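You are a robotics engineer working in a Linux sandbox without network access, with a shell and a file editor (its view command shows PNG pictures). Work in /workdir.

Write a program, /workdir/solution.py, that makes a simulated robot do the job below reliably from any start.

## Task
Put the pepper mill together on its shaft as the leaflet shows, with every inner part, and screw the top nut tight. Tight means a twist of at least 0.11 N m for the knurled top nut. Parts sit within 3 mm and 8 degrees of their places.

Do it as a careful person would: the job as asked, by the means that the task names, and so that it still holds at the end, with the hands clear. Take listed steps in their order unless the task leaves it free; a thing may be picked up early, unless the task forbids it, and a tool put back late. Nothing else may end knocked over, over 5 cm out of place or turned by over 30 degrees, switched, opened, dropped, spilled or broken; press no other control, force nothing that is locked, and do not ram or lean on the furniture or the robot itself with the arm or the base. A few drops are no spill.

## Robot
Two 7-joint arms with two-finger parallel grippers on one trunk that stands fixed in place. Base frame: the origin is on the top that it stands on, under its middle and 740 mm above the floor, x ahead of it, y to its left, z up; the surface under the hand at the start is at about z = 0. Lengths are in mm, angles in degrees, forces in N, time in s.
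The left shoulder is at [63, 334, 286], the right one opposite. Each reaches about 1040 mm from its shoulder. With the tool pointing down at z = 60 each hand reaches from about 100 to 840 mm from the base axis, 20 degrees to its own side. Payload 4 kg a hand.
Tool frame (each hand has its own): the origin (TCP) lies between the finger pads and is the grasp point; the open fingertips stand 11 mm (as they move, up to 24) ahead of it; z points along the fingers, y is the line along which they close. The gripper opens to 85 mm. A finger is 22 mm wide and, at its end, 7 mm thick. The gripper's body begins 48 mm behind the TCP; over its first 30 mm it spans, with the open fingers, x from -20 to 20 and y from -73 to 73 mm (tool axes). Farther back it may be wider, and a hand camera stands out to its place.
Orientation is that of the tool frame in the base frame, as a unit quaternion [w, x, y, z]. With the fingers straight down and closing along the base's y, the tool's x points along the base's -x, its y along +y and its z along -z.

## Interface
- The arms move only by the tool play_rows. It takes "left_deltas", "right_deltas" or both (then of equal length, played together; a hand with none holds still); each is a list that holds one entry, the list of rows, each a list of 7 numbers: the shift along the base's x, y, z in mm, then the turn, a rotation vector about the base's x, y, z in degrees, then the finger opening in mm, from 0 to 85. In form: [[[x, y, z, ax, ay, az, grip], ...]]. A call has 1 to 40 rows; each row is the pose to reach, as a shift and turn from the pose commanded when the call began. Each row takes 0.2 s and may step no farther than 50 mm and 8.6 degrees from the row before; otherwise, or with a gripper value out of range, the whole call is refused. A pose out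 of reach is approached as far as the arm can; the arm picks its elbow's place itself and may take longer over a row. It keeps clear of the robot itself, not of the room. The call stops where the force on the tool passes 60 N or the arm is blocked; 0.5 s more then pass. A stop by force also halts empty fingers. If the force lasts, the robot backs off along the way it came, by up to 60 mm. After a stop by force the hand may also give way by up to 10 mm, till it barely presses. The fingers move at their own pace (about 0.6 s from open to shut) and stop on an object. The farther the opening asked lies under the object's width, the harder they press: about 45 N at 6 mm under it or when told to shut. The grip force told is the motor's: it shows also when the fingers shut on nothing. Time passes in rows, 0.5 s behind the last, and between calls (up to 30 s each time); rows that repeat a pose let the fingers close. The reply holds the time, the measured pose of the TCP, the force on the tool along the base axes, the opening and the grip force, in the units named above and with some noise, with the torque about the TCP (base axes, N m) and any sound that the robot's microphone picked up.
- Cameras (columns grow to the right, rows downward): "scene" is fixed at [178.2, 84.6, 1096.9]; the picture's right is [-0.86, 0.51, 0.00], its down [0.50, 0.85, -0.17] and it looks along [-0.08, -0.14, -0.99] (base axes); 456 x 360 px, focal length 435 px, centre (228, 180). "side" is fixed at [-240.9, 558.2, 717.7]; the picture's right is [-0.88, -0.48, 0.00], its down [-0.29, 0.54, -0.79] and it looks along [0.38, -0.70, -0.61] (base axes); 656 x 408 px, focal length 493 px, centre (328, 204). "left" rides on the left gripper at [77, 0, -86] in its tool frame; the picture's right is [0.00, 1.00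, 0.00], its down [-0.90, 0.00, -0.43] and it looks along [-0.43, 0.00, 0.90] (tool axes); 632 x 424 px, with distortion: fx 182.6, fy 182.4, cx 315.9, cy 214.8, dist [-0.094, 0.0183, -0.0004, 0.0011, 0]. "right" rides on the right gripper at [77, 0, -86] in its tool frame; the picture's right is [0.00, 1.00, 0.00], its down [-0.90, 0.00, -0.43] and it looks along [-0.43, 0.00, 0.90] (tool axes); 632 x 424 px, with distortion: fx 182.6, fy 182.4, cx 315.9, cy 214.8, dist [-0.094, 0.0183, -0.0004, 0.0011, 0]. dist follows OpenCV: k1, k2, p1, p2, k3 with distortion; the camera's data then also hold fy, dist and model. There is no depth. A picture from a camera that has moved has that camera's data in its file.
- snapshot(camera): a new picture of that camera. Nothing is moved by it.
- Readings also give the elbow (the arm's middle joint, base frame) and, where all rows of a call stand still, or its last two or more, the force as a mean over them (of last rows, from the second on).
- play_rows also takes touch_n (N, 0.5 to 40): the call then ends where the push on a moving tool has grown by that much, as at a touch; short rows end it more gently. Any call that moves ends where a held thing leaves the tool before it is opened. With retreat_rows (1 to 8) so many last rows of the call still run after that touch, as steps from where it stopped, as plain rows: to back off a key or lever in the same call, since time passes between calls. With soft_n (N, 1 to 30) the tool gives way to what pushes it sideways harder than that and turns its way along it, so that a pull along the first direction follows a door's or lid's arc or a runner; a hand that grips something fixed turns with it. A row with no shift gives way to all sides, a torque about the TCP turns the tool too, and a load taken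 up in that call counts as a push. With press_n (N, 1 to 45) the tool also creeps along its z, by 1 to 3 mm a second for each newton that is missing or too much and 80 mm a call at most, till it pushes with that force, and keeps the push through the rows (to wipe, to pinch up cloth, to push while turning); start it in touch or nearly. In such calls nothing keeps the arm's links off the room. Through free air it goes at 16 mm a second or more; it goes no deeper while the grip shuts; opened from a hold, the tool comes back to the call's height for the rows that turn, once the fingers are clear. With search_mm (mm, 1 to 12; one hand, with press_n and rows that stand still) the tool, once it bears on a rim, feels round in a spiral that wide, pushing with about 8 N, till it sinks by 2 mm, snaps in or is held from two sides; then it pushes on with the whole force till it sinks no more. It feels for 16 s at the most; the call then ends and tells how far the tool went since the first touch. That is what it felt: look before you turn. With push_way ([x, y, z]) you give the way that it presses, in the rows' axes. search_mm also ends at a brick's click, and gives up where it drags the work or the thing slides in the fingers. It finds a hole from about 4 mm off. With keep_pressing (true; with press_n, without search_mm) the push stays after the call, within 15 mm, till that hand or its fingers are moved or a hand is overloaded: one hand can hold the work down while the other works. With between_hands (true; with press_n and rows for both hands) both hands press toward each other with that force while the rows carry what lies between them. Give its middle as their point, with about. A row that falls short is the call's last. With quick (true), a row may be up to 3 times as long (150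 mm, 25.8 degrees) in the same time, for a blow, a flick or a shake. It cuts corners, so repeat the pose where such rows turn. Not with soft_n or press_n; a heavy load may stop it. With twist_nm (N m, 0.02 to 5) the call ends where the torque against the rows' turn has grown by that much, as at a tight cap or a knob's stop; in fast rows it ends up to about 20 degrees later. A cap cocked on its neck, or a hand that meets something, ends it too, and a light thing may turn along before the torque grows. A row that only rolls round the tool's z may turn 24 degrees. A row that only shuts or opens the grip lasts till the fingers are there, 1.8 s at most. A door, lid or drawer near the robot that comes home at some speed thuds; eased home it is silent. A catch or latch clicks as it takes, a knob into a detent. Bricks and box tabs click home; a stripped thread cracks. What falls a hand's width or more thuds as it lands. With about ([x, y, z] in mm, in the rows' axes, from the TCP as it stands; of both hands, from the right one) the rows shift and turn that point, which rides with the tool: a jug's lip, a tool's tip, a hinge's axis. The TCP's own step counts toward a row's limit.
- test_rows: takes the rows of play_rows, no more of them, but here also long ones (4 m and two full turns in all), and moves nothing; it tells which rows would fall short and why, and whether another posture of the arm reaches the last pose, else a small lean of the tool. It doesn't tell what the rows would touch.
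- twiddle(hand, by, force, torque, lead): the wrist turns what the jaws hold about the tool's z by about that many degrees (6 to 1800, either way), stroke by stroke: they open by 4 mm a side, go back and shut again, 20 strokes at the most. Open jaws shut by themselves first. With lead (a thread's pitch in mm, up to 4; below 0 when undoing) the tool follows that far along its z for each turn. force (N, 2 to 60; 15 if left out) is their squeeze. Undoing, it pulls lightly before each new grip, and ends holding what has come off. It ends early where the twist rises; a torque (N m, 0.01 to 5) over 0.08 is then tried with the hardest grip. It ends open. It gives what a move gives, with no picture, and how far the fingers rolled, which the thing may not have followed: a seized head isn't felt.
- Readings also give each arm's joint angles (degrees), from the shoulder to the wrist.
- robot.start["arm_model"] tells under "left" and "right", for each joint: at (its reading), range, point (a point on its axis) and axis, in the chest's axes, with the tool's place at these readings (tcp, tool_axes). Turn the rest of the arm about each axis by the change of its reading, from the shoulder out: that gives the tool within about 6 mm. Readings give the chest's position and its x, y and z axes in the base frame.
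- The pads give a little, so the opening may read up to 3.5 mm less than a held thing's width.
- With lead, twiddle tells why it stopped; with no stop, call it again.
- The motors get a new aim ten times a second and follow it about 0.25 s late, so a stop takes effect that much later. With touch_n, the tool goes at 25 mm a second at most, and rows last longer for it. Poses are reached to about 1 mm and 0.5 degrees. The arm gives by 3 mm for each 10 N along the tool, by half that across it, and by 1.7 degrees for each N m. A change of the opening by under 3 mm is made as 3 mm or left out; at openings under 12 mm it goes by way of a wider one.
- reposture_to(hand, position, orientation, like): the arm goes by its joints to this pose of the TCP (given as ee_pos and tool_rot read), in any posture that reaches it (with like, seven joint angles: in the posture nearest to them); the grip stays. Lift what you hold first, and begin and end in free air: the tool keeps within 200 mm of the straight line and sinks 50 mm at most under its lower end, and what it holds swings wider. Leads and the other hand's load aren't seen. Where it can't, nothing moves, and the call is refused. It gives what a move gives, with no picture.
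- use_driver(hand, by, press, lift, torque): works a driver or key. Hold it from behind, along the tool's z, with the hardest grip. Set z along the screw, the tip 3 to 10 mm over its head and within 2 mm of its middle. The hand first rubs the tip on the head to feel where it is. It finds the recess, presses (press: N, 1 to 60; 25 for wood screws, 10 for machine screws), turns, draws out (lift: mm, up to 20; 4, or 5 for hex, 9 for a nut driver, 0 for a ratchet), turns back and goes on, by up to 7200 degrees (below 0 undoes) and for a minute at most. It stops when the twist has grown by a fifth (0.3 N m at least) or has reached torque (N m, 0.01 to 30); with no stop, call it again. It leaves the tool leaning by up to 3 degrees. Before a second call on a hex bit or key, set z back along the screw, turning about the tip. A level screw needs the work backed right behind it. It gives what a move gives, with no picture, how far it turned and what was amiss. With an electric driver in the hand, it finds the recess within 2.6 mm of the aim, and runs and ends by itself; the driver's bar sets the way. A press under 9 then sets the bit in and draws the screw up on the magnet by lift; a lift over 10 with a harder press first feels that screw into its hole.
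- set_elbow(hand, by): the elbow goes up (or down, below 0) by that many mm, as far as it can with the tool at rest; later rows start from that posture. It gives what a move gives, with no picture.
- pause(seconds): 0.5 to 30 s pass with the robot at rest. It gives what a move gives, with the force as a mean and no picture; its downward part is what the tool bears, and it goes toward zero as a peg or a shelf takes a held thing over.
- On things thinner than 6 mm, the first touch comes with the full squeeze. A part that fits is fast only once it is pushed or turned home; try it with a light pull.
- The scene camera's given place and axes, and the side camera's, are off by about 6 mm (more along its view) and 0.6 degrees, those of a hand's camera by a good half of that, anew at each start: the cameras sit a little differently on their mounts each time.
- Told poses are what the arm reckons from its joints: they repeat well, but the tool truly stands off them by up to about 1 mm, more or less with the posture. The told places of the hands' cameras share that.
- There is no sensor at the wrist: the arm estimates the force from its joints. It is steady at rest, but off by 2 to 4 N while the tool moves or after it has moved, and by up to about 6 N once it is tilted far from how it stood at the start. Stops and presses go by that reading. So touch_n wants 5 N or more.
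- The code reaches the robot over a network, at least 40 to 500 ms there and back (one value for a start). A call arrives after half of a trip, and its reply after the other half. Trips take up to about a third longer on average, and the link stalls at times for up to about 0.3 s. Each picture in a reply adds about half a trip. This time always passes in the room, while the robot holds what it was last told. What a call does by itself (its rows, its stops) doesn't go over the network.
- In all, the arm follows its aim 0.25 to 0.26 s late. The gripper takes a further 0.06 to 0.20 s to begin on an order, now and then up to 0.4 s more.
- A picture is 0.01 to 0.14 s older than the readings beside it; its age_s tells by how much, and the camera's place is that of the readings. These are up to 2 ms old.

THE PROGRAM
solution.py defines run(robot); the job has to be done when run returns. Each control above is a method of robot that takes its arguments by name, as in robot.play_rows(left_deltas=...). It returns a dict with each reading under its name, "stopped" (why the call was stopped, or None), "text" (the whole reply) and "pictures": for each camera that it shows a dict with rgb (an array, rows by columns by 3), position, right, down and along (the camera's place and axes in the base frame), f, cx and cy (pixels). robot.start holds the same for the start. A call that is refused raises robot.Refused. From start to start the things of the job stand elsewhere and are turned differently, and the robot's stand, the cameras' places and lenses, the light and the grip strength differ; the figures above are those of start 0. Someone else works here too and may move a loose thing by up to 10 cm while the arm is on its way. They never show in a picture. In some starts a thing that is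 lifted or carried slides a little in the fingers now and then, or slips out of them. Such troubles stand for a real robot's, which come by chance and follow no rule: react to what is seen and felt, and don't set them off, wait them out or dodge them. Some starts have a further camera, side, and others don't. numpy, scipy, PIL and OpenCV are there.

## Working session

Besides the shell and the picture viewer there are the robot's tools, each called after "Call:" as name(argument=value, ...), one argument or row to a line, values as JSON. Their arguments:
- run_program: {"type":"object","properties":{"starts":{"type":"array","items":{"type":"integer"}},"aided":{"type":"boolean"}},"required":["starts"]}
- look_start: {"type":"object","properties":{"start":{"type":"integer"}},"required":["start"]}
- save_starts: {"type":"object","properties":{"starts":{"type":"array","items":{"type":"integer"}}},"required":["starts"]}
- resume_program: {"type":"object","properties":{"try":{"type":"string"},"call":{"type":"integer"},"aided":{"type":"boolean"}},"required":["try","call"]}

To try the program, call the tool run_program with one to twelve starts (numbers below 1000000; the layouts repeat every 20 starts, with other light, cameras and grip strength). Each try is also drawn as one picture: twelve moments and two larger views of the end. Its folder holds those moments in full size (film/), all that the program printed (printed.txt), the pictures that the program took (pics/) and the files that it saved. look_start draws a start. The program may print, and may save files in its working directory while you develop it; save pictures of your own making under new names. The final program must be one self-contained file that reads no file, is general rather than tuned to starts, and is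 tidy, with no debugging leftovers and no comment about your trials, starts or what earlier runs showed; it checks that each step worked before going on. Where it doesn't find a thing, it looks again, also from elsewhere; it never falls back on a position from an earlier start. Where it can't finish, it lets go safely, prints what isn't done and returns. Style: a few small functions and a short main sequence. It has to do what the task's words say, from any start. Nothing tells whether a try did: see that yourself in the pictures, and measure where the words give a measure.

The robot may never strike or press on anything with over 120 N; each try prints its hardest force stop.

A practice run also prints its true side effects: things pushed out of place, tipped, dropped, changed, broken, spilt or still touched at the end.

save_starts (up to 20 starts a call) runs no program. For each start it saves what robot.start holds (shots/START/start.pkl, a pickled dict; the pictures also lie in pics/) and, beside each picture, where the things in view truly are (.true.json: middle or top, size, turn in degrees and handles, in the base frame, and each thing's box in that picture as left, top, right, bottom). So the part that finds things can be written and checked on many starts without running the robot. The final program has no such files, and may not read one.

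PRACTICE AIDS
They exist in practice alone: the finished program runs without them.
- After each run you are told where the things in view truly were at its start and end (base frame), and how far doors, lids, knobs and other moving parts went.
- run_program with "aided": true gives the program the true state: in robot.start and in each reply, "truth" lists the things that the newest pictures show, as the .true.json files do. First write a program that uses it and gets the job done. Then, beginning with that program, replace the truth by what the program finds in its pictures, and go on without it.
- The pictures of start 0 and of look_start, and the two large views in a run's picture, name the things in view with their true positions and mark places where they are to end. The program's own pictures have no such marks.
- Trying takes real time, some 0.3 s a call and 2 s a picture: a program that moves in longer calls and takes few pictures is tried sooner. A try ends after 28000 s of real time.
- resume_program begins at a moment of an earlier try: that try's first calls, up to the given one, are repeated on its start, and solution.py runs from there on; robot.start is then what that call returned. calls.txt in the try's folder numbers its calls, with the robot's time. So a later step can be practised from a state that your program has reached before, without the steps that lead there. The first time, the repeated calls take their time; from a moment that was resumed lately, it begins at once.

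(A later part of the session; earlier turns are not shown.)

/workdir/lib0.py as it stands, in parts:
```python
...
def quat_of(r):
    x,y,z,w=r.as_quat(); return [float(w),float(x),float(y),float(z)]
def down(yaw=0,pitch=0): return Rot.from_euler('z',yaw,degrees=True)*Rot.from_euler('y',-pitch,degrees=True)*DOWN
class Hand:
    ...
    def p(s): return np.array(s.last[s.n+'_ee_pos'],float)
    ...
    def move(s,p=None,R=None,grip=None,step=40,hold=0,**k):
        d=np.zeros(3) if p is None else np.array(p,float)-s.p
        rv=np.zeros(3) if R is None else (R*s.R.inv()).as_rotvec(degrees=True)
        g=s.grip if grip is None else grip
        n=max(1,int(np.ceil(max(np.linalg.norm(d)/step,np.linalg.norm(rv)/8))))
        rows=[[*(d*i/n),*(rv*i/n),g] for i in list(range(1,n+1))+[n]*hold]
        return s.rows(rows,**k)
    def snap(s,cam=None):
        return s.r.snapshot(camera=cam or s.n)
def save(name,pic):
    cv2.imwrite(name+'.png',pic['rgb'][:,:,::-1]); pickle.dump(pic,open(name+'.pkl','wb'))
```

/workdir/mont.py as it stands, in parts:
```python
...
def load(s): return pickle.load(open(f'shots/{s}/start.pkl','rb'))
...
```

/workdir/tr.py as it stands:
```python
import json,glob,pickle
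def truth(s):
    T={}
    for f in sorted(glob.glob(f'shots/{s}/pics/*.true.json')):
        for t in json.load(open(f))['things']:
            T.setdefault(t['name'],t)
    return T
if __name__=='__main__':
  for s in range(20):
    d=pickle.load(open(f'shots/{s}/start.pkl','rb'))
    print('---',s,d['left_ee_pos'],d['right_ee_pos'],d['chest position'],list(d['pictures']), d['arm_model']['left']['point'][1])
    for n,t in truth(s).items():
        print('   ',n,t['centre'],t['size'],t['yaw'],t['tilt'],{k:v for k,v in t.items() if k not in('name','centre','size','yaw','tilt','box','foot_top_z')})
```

Call:
run_program(
  starts=[1],
  aided=true,
)

```text
start 1: the program ran to its end; ended at 87 s after 75 calls; force stops 0; side effects: none; picture: runs/003_start1/film.png
truly, at the start (base frame, mm): pepper mill foot middle [136.0, -156.0, 80.0], turned -70.0 degrees; grinding cone middle [40.0, 152.0, 8.0], turned -141.0 degrees; grinding ring middle [155.0, 21.0, 9.0], turned 18.0 degrees; mill spring middle [238.0, 249.0, 9.0], turned 76.0 degrees; mill body middle [118.0, -48.0, 46.0], turned -168.0 degrees; maple collar middle [241.0, -102.0, 5.0], turned -126.0 degrees; guide bush middle [136.0, -253.0, 9.0], turned 28.0 degrees; drive disc middle [317.0, 220.0, 5.0], turned 111.0 degrees; mill head middle [225.0, 60.0, 20.0], turned -101.0 degrees; brass collet middle [126.0, 102.0, 4.0], turned 82.0 degrees; knurled top nut middle [254.0, -229.0, 9.0], turned 105.0 degrees; leaflet middle [485.0, 58.0, 133.0], turned -88.0 degrees; blackwood handle middle [300.0, -690.0, 40.0], turned 90.0 degrees
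truly, at the end (base frame, mm): pepper mill foot middle [136.0, -156.0, 80.0], turned -70.0 degrees; grinding cone middle [40.0, 152.0, 8.0], turned -141.0 degrees; grinding ring middle [155.0, 21.0, 9.0], turned 18.0 degrees; mill spring middle [238.0, 249.0, 9.0], turned 76.0 degrees; mill body middle [183.0, -87.0, 46.0], turned -168.0 degrees; maple collar middle [241.0, -102.0, 5.0], turned -126.0 degrees; guide bush middle [136.0, -253.0, 9.0], turned 28.0 degrees; drive disc middle [317.0, 220.0, 5.0], turned 111.0 degrees; mill head middle [270.0, 56.0, 20.0], turned -97.0 degrees; brass collet middle [126.0, 102.0, 4.0], turned 82.0 degrees; knurled top nut middle [254.0, -229.0, 9.0], turned 105.0 degrees; leaflet middle [496.0, 54.0, 133.0], turned -90.0 degrees; walnut spindle middle [260.0, 555.0, 57.0], turned 90.0 degrees
mill spring [269.1 249.2  67.9] [13.8, 20.5, -8.9, 144.8, 12.1, 15.4, 146.3]
drive disc [346.5 220.3  39. ] [14.2, 31.0, -8.6, 131.8, 14.5, 18.2, 144.6]
mill head [255.3  60.5  70.4] [37.2, 29.4, -22.1, 125.3, 22.1, 29.3, 103.8]
brass collet [156.4 103.   37.8] [55.7, 29.0, -14.2, 142.4, 35.3, 11.6, 77.0]
grinding ring [185.4  21.6  48.4] [45.6, 34.6, -29.9, 126.3, 37.1, 27.8, 75.2]
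grinding cone [ 69.6 150.7 128.6] [-23.3, -17.8, -90.1, 144.7, -28.6, 39.1, 136.2]
mill body [148.  -48.  121.6] [-64.4, -39.4, -116.8, 111.5, -42.2, 56.9, 147.8]
maple collar [ 271.  -102.1   40.3] [-85.3, -67.4, -92.1, 129.9, -73.4, 74.1, -147.4]
pepper mill foot [ 165.7 -156.2  189. ] [-52.9, -46.0, -60.1, 134.2, -39.7, 76.9, -166.7]
guide bush [ 166.2 -253.1  195. ] [-60.2, -41.1, -43.2, 141.7, -27.9, 72.9, -146.1]
knurled top nut [ 283.4 -229.8   47.8] [-111.6, -45.1, -108.2, 141.4, -68.2, 46.3, -123.3]
```

```bash
cd /workdir; cat > vis.py <<'E'
import pickle,cv2,numpy as np,glob,json
def proj(p,X):
    X=np.atleast_2d(np.array(X,float))-p['position']
    x=X@p['right']/(X@p['along']); y=X@p['down']/(X@p['along'])
    if 'dist' in p:
        k1,k2,p1,p2,k3=p['dist']; r2=x*x+y*y; g=1+k1*r2+k2*r2*r2+k3*r2**3
        x,y=x*g+2*p1*x*y+p2*(r2+2*x*x), y*g+p1*(r2+2*y*y)+2*p2*x*y
    return np.c_[p['cx']+p['f']*x,p['cy']+p.get('fy',p['f'])*y]
def look(p,X,half,N=300):
    "virtual pinhole view aimed at X, z up in picture"
    X=np.array(X,float); a=X-p['position']; a/=np.linalg.norm(a)
    r=np.cross(a,[0,0,1.]) if abs(a[2])<0.98 else np.array([0,-1.,0]); r=r-a*(r@a); r/=np.linalg.norm(r); d=np.cross(a,r)
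    g=np.linspace(-half,half,N); U,V=np.meshgrid(g,g)
    uv=proj(p,X+U.reshape(-1,1)*r+V.reshape(-1,1)*d).astype(np.float32).reshape(N,N,2)
    return cv2.remap(np.ascontiguousarray(p['rgb'][:,:,::-1]),uv[...,0],uv[...,1],cv2.INTER_CUBIC)
def grid(ims,cols):
    ims=list(ims)
    while len(ims)%cols: ims.append(ims[0]*0)
    return np.vstack([np.hstack(ims[i:i+cols]) for i in range(0,len(ims),cols)])
def pk(f): return pickle.load(open(f,'rb'))
E
python3 - <<'E'
from vis import *
from tr import truth
T=truth(1); d='runs/003_start1/'
ims=[]
for n in ['mill spring','drive disc','mill head','brass collet','grinding ring','grinding cone','mill body','maple collar','pepper mill foot','guide bush','knurled top nut']:
    t=T[n]; 
    for k in 'ab':
        if k=='b' and n not in('drive disc','grinding cone','grinding ring','pepper mill foot','knurled top nut','brass collet'): continue
        c=t['centre']; h=max(t['size'])*0.6+5
        if n=='mill body': c=[183,-87,46]
        if n=='pepper mill foot':
            ims.append(look(pk(d+n.split()[-1]+'_'+k+'.pkl'),[c[0],c[1],145],22))
            c=[c[0],c[1],10];h=40
        ims.append(look(pk(d+n.split()[-1]+'_'+k+'.pkl'),c,h))
cv2.imwrite('v/a.png',grid(ims,5))
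E
```

```text
(no output)
```

View /workdir/v/a.png

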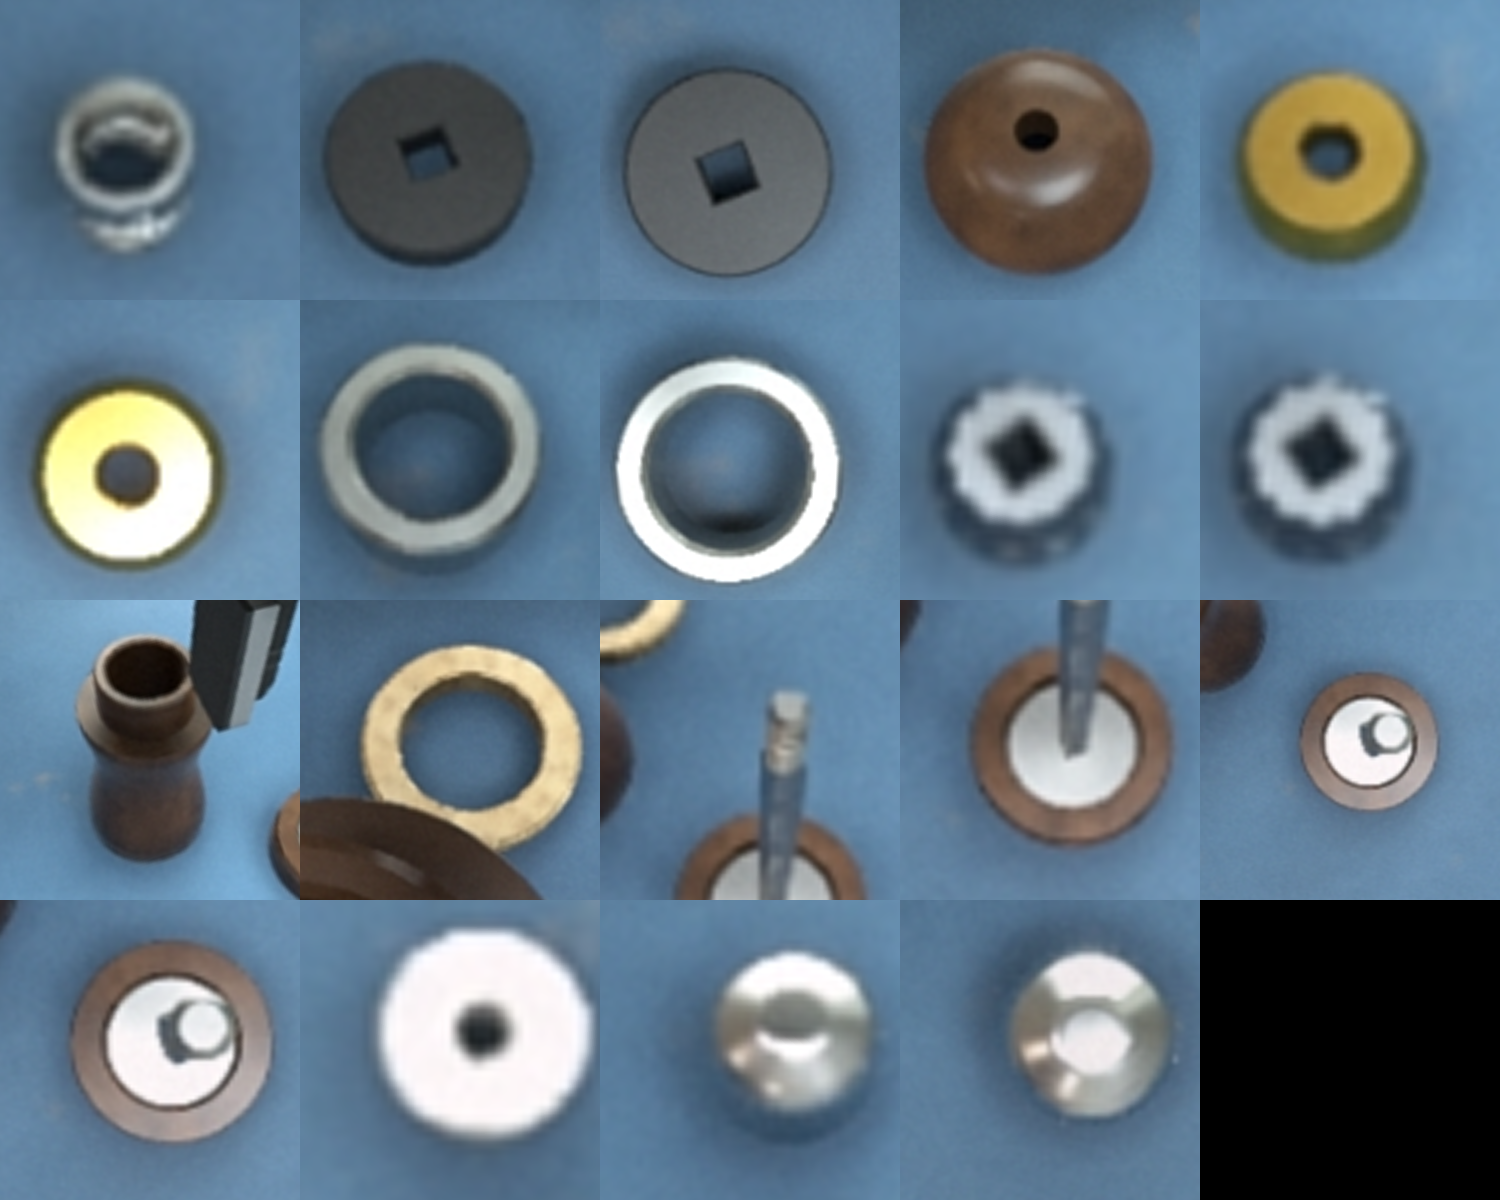

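```bash
cd /workdir; cat > kin0.py <<'E'
class Chain:
    def __init__(s, start, name):
        m = start['arm_model'][name]
        s.at=np.array(m['at']); s.lim=np.array(m['range']); s.axis=np.array(m['axis']); s.axis/=np.linalg.norm(s.axis,axis=1)[:,None]
        s.point=np.array(m['point'])+start['chest position']; s.tcp=np.array(m['tcp'])+start['chest position']
        s.R0=Rot.from_matrix(np.array(m['tool_axes']).T).as_matrix()
    def fk(s,q):
        q=np.atleast_2d(q); n=len(q); R=np.tile(np.eye(3),(n,1,1)); t=np.zeros((n,3)); P=[];A=[]
        for i in range(7):
            P.append(R@s.point[i]+t); A.append(R@s.axis[i])
            R=R@Rot.from_rotvec(np.outer(q[:,i]-s.at[i],s.axis[i]),degrees=True).as_matrix()
            t=P[-1]-R@s.point[i]
        return R@s.tcp+t, R@s.R0, np.stack(P,1), np.stack(A,1)
    def ik(s,p,R,q=None,it=60):
        p=np.atleast_2d(p); R=R.as_matrix().reshape(-1,3,3); n=len(p)
        if q is None:
            d=p-R[:,:,2]*309-s.point[1]; az=np.degrees(np.arctan2(d[:,1],d[:,0]))
            q=np.tile([0,25.,0,110,0,45,0],(n,1)); q[:,0]=-az*(-s.axis[0][2])
            if s.axis[0][2]>0: q[:,0]=az
        q=np.array(np.broadcast_to(q,(n,7)),float)
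        for k in range(it):
            tp,tR,P,A=s.fk(q)
            e=np.c_[(p-tp)/200,Rot.from_matrix(R@tR.transpose(0,2,1)).as_rotvec()]
            J=np.concatenate([np.cross(A,tp[:,None]-P)/200,A],2).transpose(0,2,1)
            W=np.array([1,1,.05,1,1,1,3.]); JW=J*W
            dq=np.degrees((JW.transpose(0,2,1)@np.linalg.solve(JW@J.transpose(0,2,1)+1e-3*np.eye(6),e[...,None]))[...,0])
            q+=dq/np.maximum(1,abs(dq).max(1)/20)[:,None]
            q[:,6]=(q[:,6]+180)%360-180
            q[:,:6]=np.clip(q[:,:6],s.lim[:6,0]+2,s.lim[:6,1]-2)
        return q,np.linalg.norm(e,axis=1)*200
E
cat lib0.py kin0.py > t.py; cat >> t.py <<'E'
np.set_printoptions(precision=1,suppress=True,linewidth=150)
st=pickle.load(open('shots/1/start.pkl','rb'))
for n in ('left','right'):
    c=Chain(st,n); print(n); p,R,P,A=c.fk(np.zeros(7)); print(p,R,P,A,sep='\n')
print(Chain(st,'right').fk([30.4, -13.2, 35.5, 102.2, 7.8, 88.3, -175.8])[0], [299.1, -399.7, 380.2])
print(Chain(st,'right').fk([-85.3, -67.4, -92.1, 129.9, -73.4, 74.1, -147.4])[0],[ 271.,  -102.1,   40.3])
print(Chain(st,'left').fk([-85.3, -67.4, -92.1, 129.9, -73.4, 74.1, -147.4])[0],[ 271.,  -102.1,   40.3])
print(Chain(st,'left').fk([14.2, 31.0, -8.6, 131.8, 14.5, 18.2, 144.6])[0],[346.5 ,220.3 , 39. ])
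for n in ('left','right'):
  for yaw in (0,90,180,270):
    print(n,yaw,*Chain(st,n).ik([220,0,180],down(yaw)))
E
python3 t.py
python3 - <<'E'
from tr import truth
import numpy as np
for s in range(20):
    o=[]
    for n,t in truth(s).items():
        if n=='leaflet' or 'handle' in n or 'spindle' in n: continue
        c=np.array(t['centre'][:2]); dl=np.linalg.norm(c-[60,330]); dr=np.linalg.norm(c-[60,-330]); dp=np.linalg.norm(c)
        if min(dl,dr)<250 and max(dl,dr)>650 or min(dl,dr)<130 or dp<125: o.append(f"{n.split()[-1]}({c[0]:.0f},{c[1]:.0f}) L{dl:.0f} R{dr:.0f} P{dp:.0f}")
    print(s,' | '.join(o))
E
```

```text
left
[[  59.9  328.5 1330.2]]
[[[-1.  0.  0.]
  [-0. -1.  0.]
  [ 0.  0.  1.]]]
[[[  59.9  330.   157.3]
  [  59.9  335.4  285.6]
  [  59.9  341.7  495.9]
  [  59.9  335.4  706.3]
  [  59.9  329.   914.7]
  [  59.9  328.8 1020.7]
  [  59.9  328.6 1188.2]]]
[[[ 0.  0. -1.]
  [-0.  1.  0.]
  [ 0. -0.  1.]
  [-0.  1.  0.]
  [-0. -0.  1.]
  [-0.  1.  0.]
  [ 0.  0.  1.]]]
right
[[  60.  -328.5 1330.3]]
[[[-1.  0. -0.]
  [-0. -1. -0.]
  [-0. -0.  1.]]]
[[[  59.9 -330.   157.3]
  [  59.9 -335.4  285.6]
  [  59.9 -341.7  496. ]
  [  59.9 -335.3  706.4]
  [  59.9 -328.9  914.9]
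  [  59.9 -328.7 1020.8]
  [  59.9 -328.6 1188.3]]]
[[[ 0.  0.  1.]
  [-0.  1.  0.]
  [ 0. -0. -1.]
  [-0.  1. -0.]
  [ 0. -0. -1.]
  [-0.  1.  0.]
  [ 0.  0. -1.]]]
[[ 299.1 -399.9  380. ]] [299.1, -399.7, 380.2]
[[ 271.  -101.8   40.4]] [271.0, -102.1, 40.3]
[[271.1 102.   40.4]] [271.0, -102.1, 40.3]
[[346.7 220.7  38.7]] [346.5, 220.3, 39.0]
left 0 [[ 63.2  17.   -0.9 112.1   0.3  50.8 115.7]] [0.]
left 90 [[ 63.7  17.   -0.2 112.2   0.1  50.8  26. ]] [0.]
left 180 [[ 64.3  17.    0.6 112.2  -0.2  50.8 -63.7]] [0.]
left 270 [[  64.9   16.9    1.3  112.2   -0.5   50.8 -153.4]] [0.]
right 0 [[ 63.2  17.   -0.9 112.1   0.3  50.8 115.7]] [0.]
right 90 [[  64.9   17.     1.3  112.2   -0.5   50.8 -153.4]] [0.]
right 180 [[ 64.3  17.    0.6 112.2  -0.2  50.8 -63.7]] [0.]
right 270 [[ 63.7  17.   -0.2 112.1   0.1  50.8  26. ]] [0.]
0 cone(107,21) L313 R354 P109 | body(222,-375) L723 R168 P436 | collar(154,308) L97 R645 P344
1 bush(136,-253) L588 R108 P287
2 foot(104,219) L119 R551 P242 | head(269,377) L214 R737 P463 | collet(116,-263) L596 R87 P287 | nut(212,-305) L653 R154 P371
3 spring(94,246) L91 R577 P263 | collar(153,358) L97 R694 P389 | bush(281,-290) L658 R225 P404 | head(94,-16) L348 R316 P95 | collet(134,-282) L616 R88 P312
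4 cone(113,49) L286 R383 P123 | spring(274,369) L218 R731 P460 | disc(141,306) L84 R641 P337
5 disc(120,217) L128 R550 P248 | head(203,352) L145 R697 P406 | nut(45,-70) L400 R260 P83
6 body(91,-61) L392 R271 P110 | head(189,353) L131 R695 P400
7 ring(290,-362) L729 R232 P464 | collet(281,-432) L793 R243 P515
8 cone(98,409) L88 R740 P421 | nut(100,-254) L585 R86 P273
9 foot(104,-8) L341 R325 P104 | disc(210,434) L183 R779 P482 | head(201,309) L143 R654 P369
10 collar(79,204) L127 R534 P219
11 cone(97,-242) L573 R95 P261 | ring(111,54) L281 R387 P123 | body(299,-398) L766 R248 P498 | collet(144,-269) L605 R104 P305 | nut(162,-434) L771 R146 P463
12 
13 collar(160,329) L100 R667 P366 | nut(67,-251) L581 R79 P260
14 spring(72,-16) L346 R314 P74 | collar(241,314) L182 R669 P396
15 collar(29,101) L231 R432 P105 | disc(75,42) L288 R372 P86 | head(175,302) L118 R642 P349
16 cone(-76,37) L323 R391 P85 | ring(-6,247) L106 R581 P247 | disc(-58,97) L261 R443 P113 | head(24,90) L243 R422 P93 | collet(214,352) L156 R699 P412 | nut(163,328) L103 R666 P366
17 foot(199,-306) L651 R141 P365 | collar(113,227) L116 R560 P254
18 bush(176,-279) L620 R127 P330 | head(227,373) L172 R723 P437 | nut(108,-234) L566 R107 P258
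19 cone(89,14) L317 R345 P90 | body(53,-229) L559 R101 P235 | bush(147,-289) L625 R96 P324 | nut(195,-351) L694 R137 P402
```

```bash
cd /workdir; cat lib0.py kin0.py > solution.py; cat >> solution.py <<'E'
def repo(H,C,p,R):
    q,e=C.ik(p,R)
    t0=H.last['t']
    H.last=H.r.reposture_to(hand=H.n,position=[float(v) for v in p],orientation=quat_of(R),like=[float(v) for v in q[0]])
    print(H.n,'repo',np.round(q[0]),e,H.last[H.n+'_joint angles'],H.p,H.last['stopped'],H.last['t'])
def run(robot):
    T={t['name']:t for t in robot.start['truth']}
    L=Hand(robot,'left'); Rr=Hand(robot,'right'); CL=Chain(robot.start,'left'); CR=Chain(robot.start,'right')
    L.move([330,230,340]); Rr.move([330,-300,340])
    # right camera looks at the left gripper
    repo(L,CL,[280,40,250],down(0))
    print(L.last['text'])
    R=down(-90+180,55)
    repo(Rr,CR,np.array([280,-200,330])-R.apply([77,0,-86]),R)
    save('g0',Rr.snap()['pictures']['right']); pickle.dump((L.p,L.R),open('g0_pose.pkl','wb'))
    L.move(R=down(90)); save('g1',Rr.snap()['pictures']['right']); pickle.dump((L.p,L.R),open('g1_pose.pkl','wb'))
    for g in (52,30,12):
        L.move(grip=g,hold=3); save(f'g1_{g}',Rr.snap()['pictures']['right']); print(g,L.w)
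        save(f'own_{g}',L.snap()['pictures']['left'])
    L.move(R=down(0),hold=2); save('g0_12',Rr.snap()['pictures']['right'])
    L.move(grip=85)
    repo(L,CL,[330,330,340],down(0))
    # post views
    R=down(135,25)
    repo(Rr,CR,np.array([110,-170,250])-R.apply([77,0,-86]),R); save('p0',Rr.snap()['pictures']['right'])
    repo(Rr,CR,[330,-300,340],down(0))
    R=down(-135,25)
    repo(L,CL,np.array([150,130,270])-R.apply([77,0,-86]),R); save('p1',L.snap()['pictures']['left'])
    repo(L,CL,[200,0,250],down(0))
    for tgt in ([60,0,250],[60,0,30],[100,0,30],[130,0,30],[160,0,30],[60,-250,30],[60,-200,30]):
        d=np.array(tgt)-L.p
        r=robot.test_rows(left_deltas=[[[*map(float,d),0,0,0,40]]]); print(tgt,{k:v for k,v in r.items() if k!='truth'})
E
```

```text
(no output)
```

Call:
run_program(
  starts=[18],
  aided=true,
)

```text
start 18: the program ran to its end; ended at 91 s after 33 calls; force stops 0; side effects: none; picture: runs/004_start18/film.png
truly, at the start (base frame, mm): pepper mill foot middle [265.0, 93.0, 80.0], turned 82.0 degrees; grinding cone middle [183.0, 147.0, 8.0], turned 149.0 degrees; grinding ring middle [195.0, 20.0, 9.0], turned -147.0 degrees; mill spring middle [237.0, 159.0, 9.0], turned -163.0 degrees; mill body middle [127.0, -62.0, 46.0], turned 135.0 degrees; maple collar middle [96.0, 192.0, 5.0], turned 153.0 degrees; guide bush middle [176.0, -279.0, 9.0], turned 117.0 degrees; drive disc middle [415.0, 246.0, 5.0], turned -41.0 degrees; mill head middle [227.0, 373.0, 20.0], turned -98.0 degrees; brass collet middle [298.0, -61.0, 4.0], turned -167.0 degrees; knurled top nut middle [108.0, -234.0, 9.0], turned 0.0 degrees; leaflet middle [476.0, -109.0, 133.0], turned -78.0 degrees
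truly, at the end (base frame, mm): pepper mill foot middle [265.0, 93.0, 80.0], turned 82.0 degrees; grinding cone middle [183.0, 147.0, 8.0], turned 149.0 degrees; grinding ring middle [195.0, 20.0, 9.0], turned -147.0 degrees; mill spring middle [237.0, 159.0, 9.0], turned -163.0 degrees; mill body middle [127.0, -62.0, 46.0], turned 135.0 degrees; maple collar middle [96.0, 192.0, 5.0], turned 153.0 degrees; guide bush middle [176.0, -279.0, 9.0], turned 117.0 degrees; drive disc middle [415.0, 246.0, 5.0], turned -41.0 degrees; mill head middle [227.0, 373.0, 20.0], turned -98.0 degrees; brass collet middle [298.0, -61.0, 4.0], turned -167.0 degrees; knurled top nut middle [108.0, -234.0, 9.0], turned 0.0 degrees; leaflet middle [476.0, -109.0, 133.0], turned -78.0 degrees

right repo [ 64. -10.  -0. 143. -35.  44. -84.] [3.27826491e-13] [64.0, -9.7, -0.2, 143.0, -35.4, 43.7, -83.6] [ 34.8 -94.8 204.6] None 59.2
right repo [  5.  -5.  -1. 105.  -0.  80. 174.] [3.03798094e-13] [8.2, -5.0, 1.8, 105.2, 0.3, 80.0, 173.3] [ 330.4 -299.7  339.8] None 73.2
left repo [ 59.  -4.  -0. 134. -33.  49. -82.] [2.64049406e-13] [56.0, -4.1, -3.1, 133.8, -33.3, 48.9, -82.4] [ 74.6  54.9 224.4] None 78.8
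left repo [ 66.  11.  -1. 106.   0.  64. 113.] [3.47780595e-13] [66.3, 10.5, -0.3, 105.9, -0.2, 63.6, 113.6] [ 1.999e+02 -1.000e-01  2.501e+02] None 89.7
[60, 0, 250] {'stopped': None, 'text': 'every row is in reach', 'every row is in reach': '', 'pictures': {}}
[60, 0, 30] {'stopped': None, 'text': "left hand would fall short: row 1 (row 1: the arm would meet the robot's body; short by 64.0 mm and 0.0 degrees; no clear posture reaches the last pose from here; it does with the tool turned by [-21.0, 21.0, 0.0] degrees about the base axes)", 'left hand would fall short': "row 1 (row 1: the arm would meet the robot's body; short by 64.0 mm and 0.0 degrees; no clear posture reaches the last pose from here; it does with the tool turned by [-21.0, 21.0, 0.0] degrees about the base axes)", 'pictures': {}}
[100, 0, 30] {'stopped': None, 'text': "left hand would fall short: row 1 (row 1: the arm would meet the robot's body; short by 12.0 mm and 0.0 degrees; no clear posture reaches the last pose from here; it does with the tool turned by [-15.0, 0.0, 0.0] degrees about the base axes)", 'left hand would fall short': "row 1 (row 1: the arm would meet the robot's body; short by 12.0 mm and 0.0 degrees; no clear posture reaches the last pose from here; it does with the tool turned by [-15.0, 0.0, 0.0] degrees about the base axes)", 'pictures': {}}
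[130, 0, 30] {'stopped': None, 'text': 'every row is in reach', 'every row is in reach': '', 'pictures': {}}
[160, 0, 30] {'stopped': None, 'text': 'every row is in reach', 'every row is in reach': '', 'pictures': {}}
[60, -250, 30] {'stopped': None, 'text': "left hand would fall short: row 1 (row 1: the arm would meet the robot's body; short by 66.0 mm and 0.0 degrees; no clear posture reaches the last pose from here)", 'left hand would fall short': "row 1 (row 1: the arm would meet the robot's body; short by 66.0 mm and 0.0 degrees; no clear posture reaches the last pose from here)", 'pictures': {}}
[60, -200, 30] {'stopped': None, 'text': 'every row is in reach', 'every row is in reach': '', 'pictures': {}}
```

```bash
cd /workdir; head -30 runs/004_start18/printed.txt; python3 - <<'E'
from vis import *
d='runs/004_start18/'
ims=[]
for n in ['g0','g0_12','g1','g1_12']:
    p=pk(d+n+'.pkl'); pos,R=pk(d+n[:2]+'_pose.pkl')
    # rectify on the vertical plane through the TCP
    g=np.arange(-130,130,0.6); z=np.arange(220,-40,-0.6); U,V=np.meshgrid(g,z)
    uv=proj(p,pos+np.c_[U.ravel(),0*U.ravel(),V.ravel()]).astype(np.float32).reshape(*U.shape,2)
    im=cv2.remap(np.ascontiguousarray(p['rgb'][:,:,::-1]),uv[...,0],uv[...,1],cv2.INTER_CUBIC)
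    im=(255*(im/255)**0.7).astype(np.uint8)
    for k in range(-120,130,20): cv2.circle(im,(int((k+130)/.6),int(220/.6)),1,(0,0,255),-1)
    for k in range(-40,220,20): cv2.circle(im,(int((130)/.6),int((220-k)/.6)),1,(0,0,255),-1)
    ims.append(im)
a=grid(ims,4)
b=np.hstack([pk(d+n+'.pkl')['rgb'][:,:,::-1] for n in ('p0','p1')]); b=cv2.resize(b,(a.shape[1],int(b.shape[0]*a.shape[1]/b.shape[1])))
cv2.imwrite('v/a.png',np.vstack([a,b]))
E
```

```text
left repo [ 52.  11.  -1. 105.   0.  64. 127.] [2.08223588e-13] [50.4, 11.5, -2.6, 104.7, 0.6, 64.1, 126.7] [280.3  40.1 250.1] None 10.7
t: 10.7
left_ee_pos: [280.3, 40.1, 250.1]
left_tool_rot: [-0.001, -0.001, 1.0, 0.002]
left_wrist_force: [0.6, 1.0, 0.8]
left_ft_torque: [-0.27, 0.08, 0.08]
left_grip_width: 85.3
left_grip_force: 0.0
left_joint angles: [50.4, 11.5, -2.6, 104.7, 0.6, 64.1, 126.7]
left_elbow: [117.9, 269.0, 697.7]
right_ee_pos: [330.0, -300.4, 339.9]
right_tool_rot: [0.001, -0.001, 1.0, 0.001]
right_wrist_force: [2.5, 0.0, -0.4]
right_ft_torque: [0.0, 0.39, 0.04]
right_grip_width: 85.3
right_grip_force: 0.1
right_joint angles: [-8.3, -5.0, -12.8, 105.0, -1.2, 79.8, 176.0]
right_elbow: [21.1, -330.0, 704.8]
chest position: [0.0, -0.2, 285.7]
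chest axes: [[1.0, 0.0, 0.0], [0.0, 1.0, 0.0], [0.0, 0.0, 1.0]]
right repo [ -3.  -5.  -1. 131. -59.  72. -58.] [5.31511136e-13] [-7.4, -4.7, -4.5, 130.4, -59.2, 72.6, -58.2] [279.5 -85.5 343.4] None 23.3
52 52.6
30 30.2
12 12.2
left repo [  -1.   -5.   -1.  105.   -0.   80. -180.] [1.90325246e-13] [-31.6, -5.4, -27.6, 104.8, -2.6, 79.9, -175.3] [330.3 330.5 340.1] None 55.2
right repo [ 64. -10.  -0. 143. -35.  44. -84.] [3.27826491e-13] [64.0, -9.7, -0.2, 143.0, -35.4, 43.7, -83.6] [ 34.8 -94.8 204.6] None 59.2
right repo [  5.  -5.  -1. 105.  -0.  80. 174.] [3.03798094e-13] [8.2, -5.0, 1.8, 105.2, 0.3, 80.0, 173.3] [ 330.4 -299.7  339.8] None 73.2
left repo [ 59.  -4.  -0. 134. -33.  49. -82.] [2.64049406e-13] [56.0, -4.1, -3.1, 133.8, -33.3, 48.9, -82.4] [ 74.6  54.9 224.4] None 78.8
left repo [ 66.  11.  -1. 106.   0.  64. 113.] [3.47780595e-13] [66.3, 10.5, -0.3, 105.9, -0.2, 63.6, 113.6] [ 1.999e+02 -1.000e-01  2.501e+02] None 89.7
[60, 0, 250] {'stopped': None, 'text': 'every row is in reach', 'every row is in reach': '', 'pictures': {}}
```

View /workdir/v/a.png

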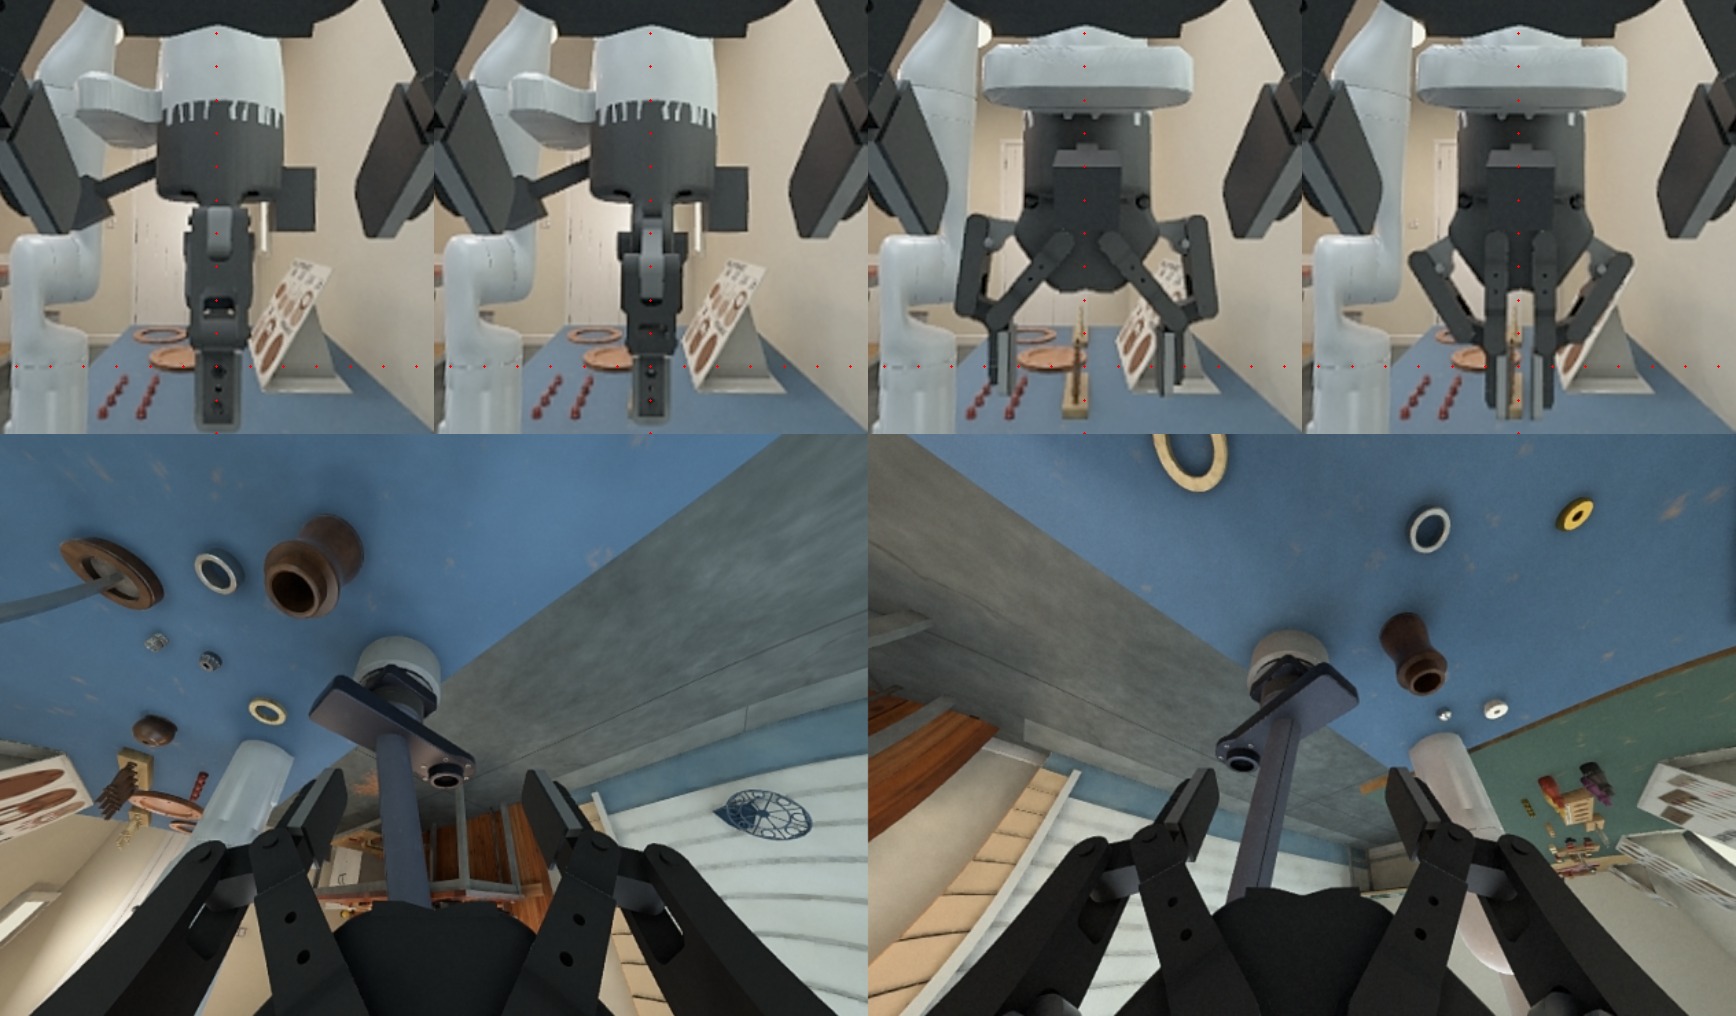

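```bash
cd /workdir
cat > exp1.py <<'E'
def repo(H,C,p,R):
    q,e=C.ik(p,R)
    H.last=H.r.reposture_to(hand=H.n,position=[float(v) for v in p],orientation=quat_of(R),like=[float(v) for v in q[0]])
    print(H.n,'repo',e,H.last[H.n+'_joint angles'],H.p,H.last['stopped'],H.last['t'])
def shot(H,name):
    H.last=H.r.pause(seconds=0.5)
    r=H.snap(); p=r['pictures'][H.n]; p['tcp']=H.p; p['R']=H.R.as_matrix(); p['w']=H.w; save(name,p); return p
E
cat lib0.py kin0.py exp1.py > solution.py; cat >> solution.py <<'E'
def run(robot):
    L=Hand(robot,'left'); Rr=Hand(robot,'right'); CL=Chain(robot.start,'left'); CR=Chain(robot.start,'right')
    L.move([330,400,340]); Rr.move([300,-200,340])
    repo(Rr,CR,[265,93,230],down(0))
    for k,yaw in enumerate((0,-90,-180,-270)):
        Rr.move([265,93,190],down(yaw)); shot(Rr,f'c{k}')
        R=down(yaw); Rr.move(np.array([265,93,276])-R.apply([77,0,-86]),R); shot(Rr,f'd{k}')
    Rr.move([265,93,230],down(-180)); Rr.move([265,-100,230],down(-90))
    R=down(-90,50)
    repo(L,CL,np.array([300,250,300])-R.apply([77,0,-86]),R)
    for k,(z,dist) in enumerate(((165,100),(100,140),(50,150))):
        pt=np.array([330,93+dist,z])
        L.move(pt-R.apply([77,0,-86]),R); shot(L,f's{k}')
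E
```

```text
(no output)
```

Call:
run_program(
  starts=[18],
  aided=true,
)

```text
start 18: the program ran to its end; ended at 61 s after 39 calls; force stops 0; side effects: none; picture: runs/005_start18/film.png
truly, at the start (base frame, mm): pepper mill foot middle [265.0, 93.0, 80.0], turned 82.0 degrees; grinding cone middle [183.0, 147.0, 8.0], turned 149.0 degrees; grinding ring middle [195.0, 20.0, 9.0], turned -147.0 degrees; mill spring middle [237.0, 159.0, 9.0], turned -163.0 degrees; mill body middle [127.0, -62.0, 46.0], turned 135.0 degrees; maple collar middle [96.0, 192.0, 5.0], turned 153.0 degrees; guide bush middle [176.0, -279.0, 9.0], turned 117.0 degrees; drive disc middle [415.0, 246.0, 5.0], turned -41.0 degrees; mill head middle [227.0, 373.0, 20.0], turned -98.0 degrees; brass collet middle [298.0, -61.0, 4.0], turned -167.0 degrees; knurled top nut middle [108.0, -234.0, 9.0], turned 0.0 degrees; leaflet middle [476.0, -109.0, 133.0], turned -78.0 degrees
truly, at the end (base frame, mm): pepper mill foot middle [265.0, 93.0, 80.0], turned 82.0 degrees; grinding cone middle [183.0, 147.0, 8.0], turned 149.0 degrees; grinding ring middle [195.0, 20.0, 9.0], turned -147.0 degrees; mill spring middle [237.0, 159.0, 9.0], turned -163.0 degrees; mill body middle [127.0, -62.0, 46.0], turned 135.0 degrees; maple collar middle [96.0, 192.0, 5.0], turned 153.0 degrees; guide bush middle [176.0, -279.0, 9.0], turned 117.0 degrees; drive disc middle [415.0, 246.0, 5.0], turned -41.0 degrees; mill head middle [227.0, 373.0, 20.0], turned -98.0 degrees; brass collet middle [298.0, -61.0, 4.0], turned -167.0 degrees; knurled top nut middle [108.0, -234.0, 9.0], turned 0.0 degrees; leaflet middle [476.0, -109.0, 133.0], turned -78.0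 degrees
right repo [3.21288969e-13] [64.2, 25.4, 0.3, 88.2, -0.2, 66.1, 116.1] [264.9  93.  229.9] None 9.5
left repo [3.60510326e-13] [-26.1, 1.3, -16.3, 129.3, -52.3, 71.4, -52.5] [300.3 134.6 303.5] None 53.3
```

```bash
cd /workdir; python3 - <<'E'
from vis import *
d='runs/005_start18/'
ims=[]
def tick(im,half):
    N=im.shape[0]
    for k in range(-int(half)//5*5,int(half),5): 
        x=int((k+half)/(2*half)*N); cv2.line(im,(x,0),(x,6 if k%10 else 12),(0,0,255),1); cv2.line(im,(0,x),(6 if k%10 else 12,x),(0,0,255),1)
    return im
for n,c,h in [('s0',[265,93,148],20),('s1',[265,93,12],40),('s2',[265,93,12],40),('s2',[237,159,9],20),('s2',[183,147,9],20),('s2',[195,20,9],30),('s2',[127,-62,46],60),('s1',[127,-62,46],60),('c0',[265,93,150],20),('c1',[265,93,150],20),('d0',[265,93,159],12),('d1',[265,93,159],12)]:
    ims.append(tick(look(pk(d+n+'.pkl'),c,h,380),h))
cv2.imwrite('v/a.png',grid(ims,4))
E
```

```text
(no output)
```

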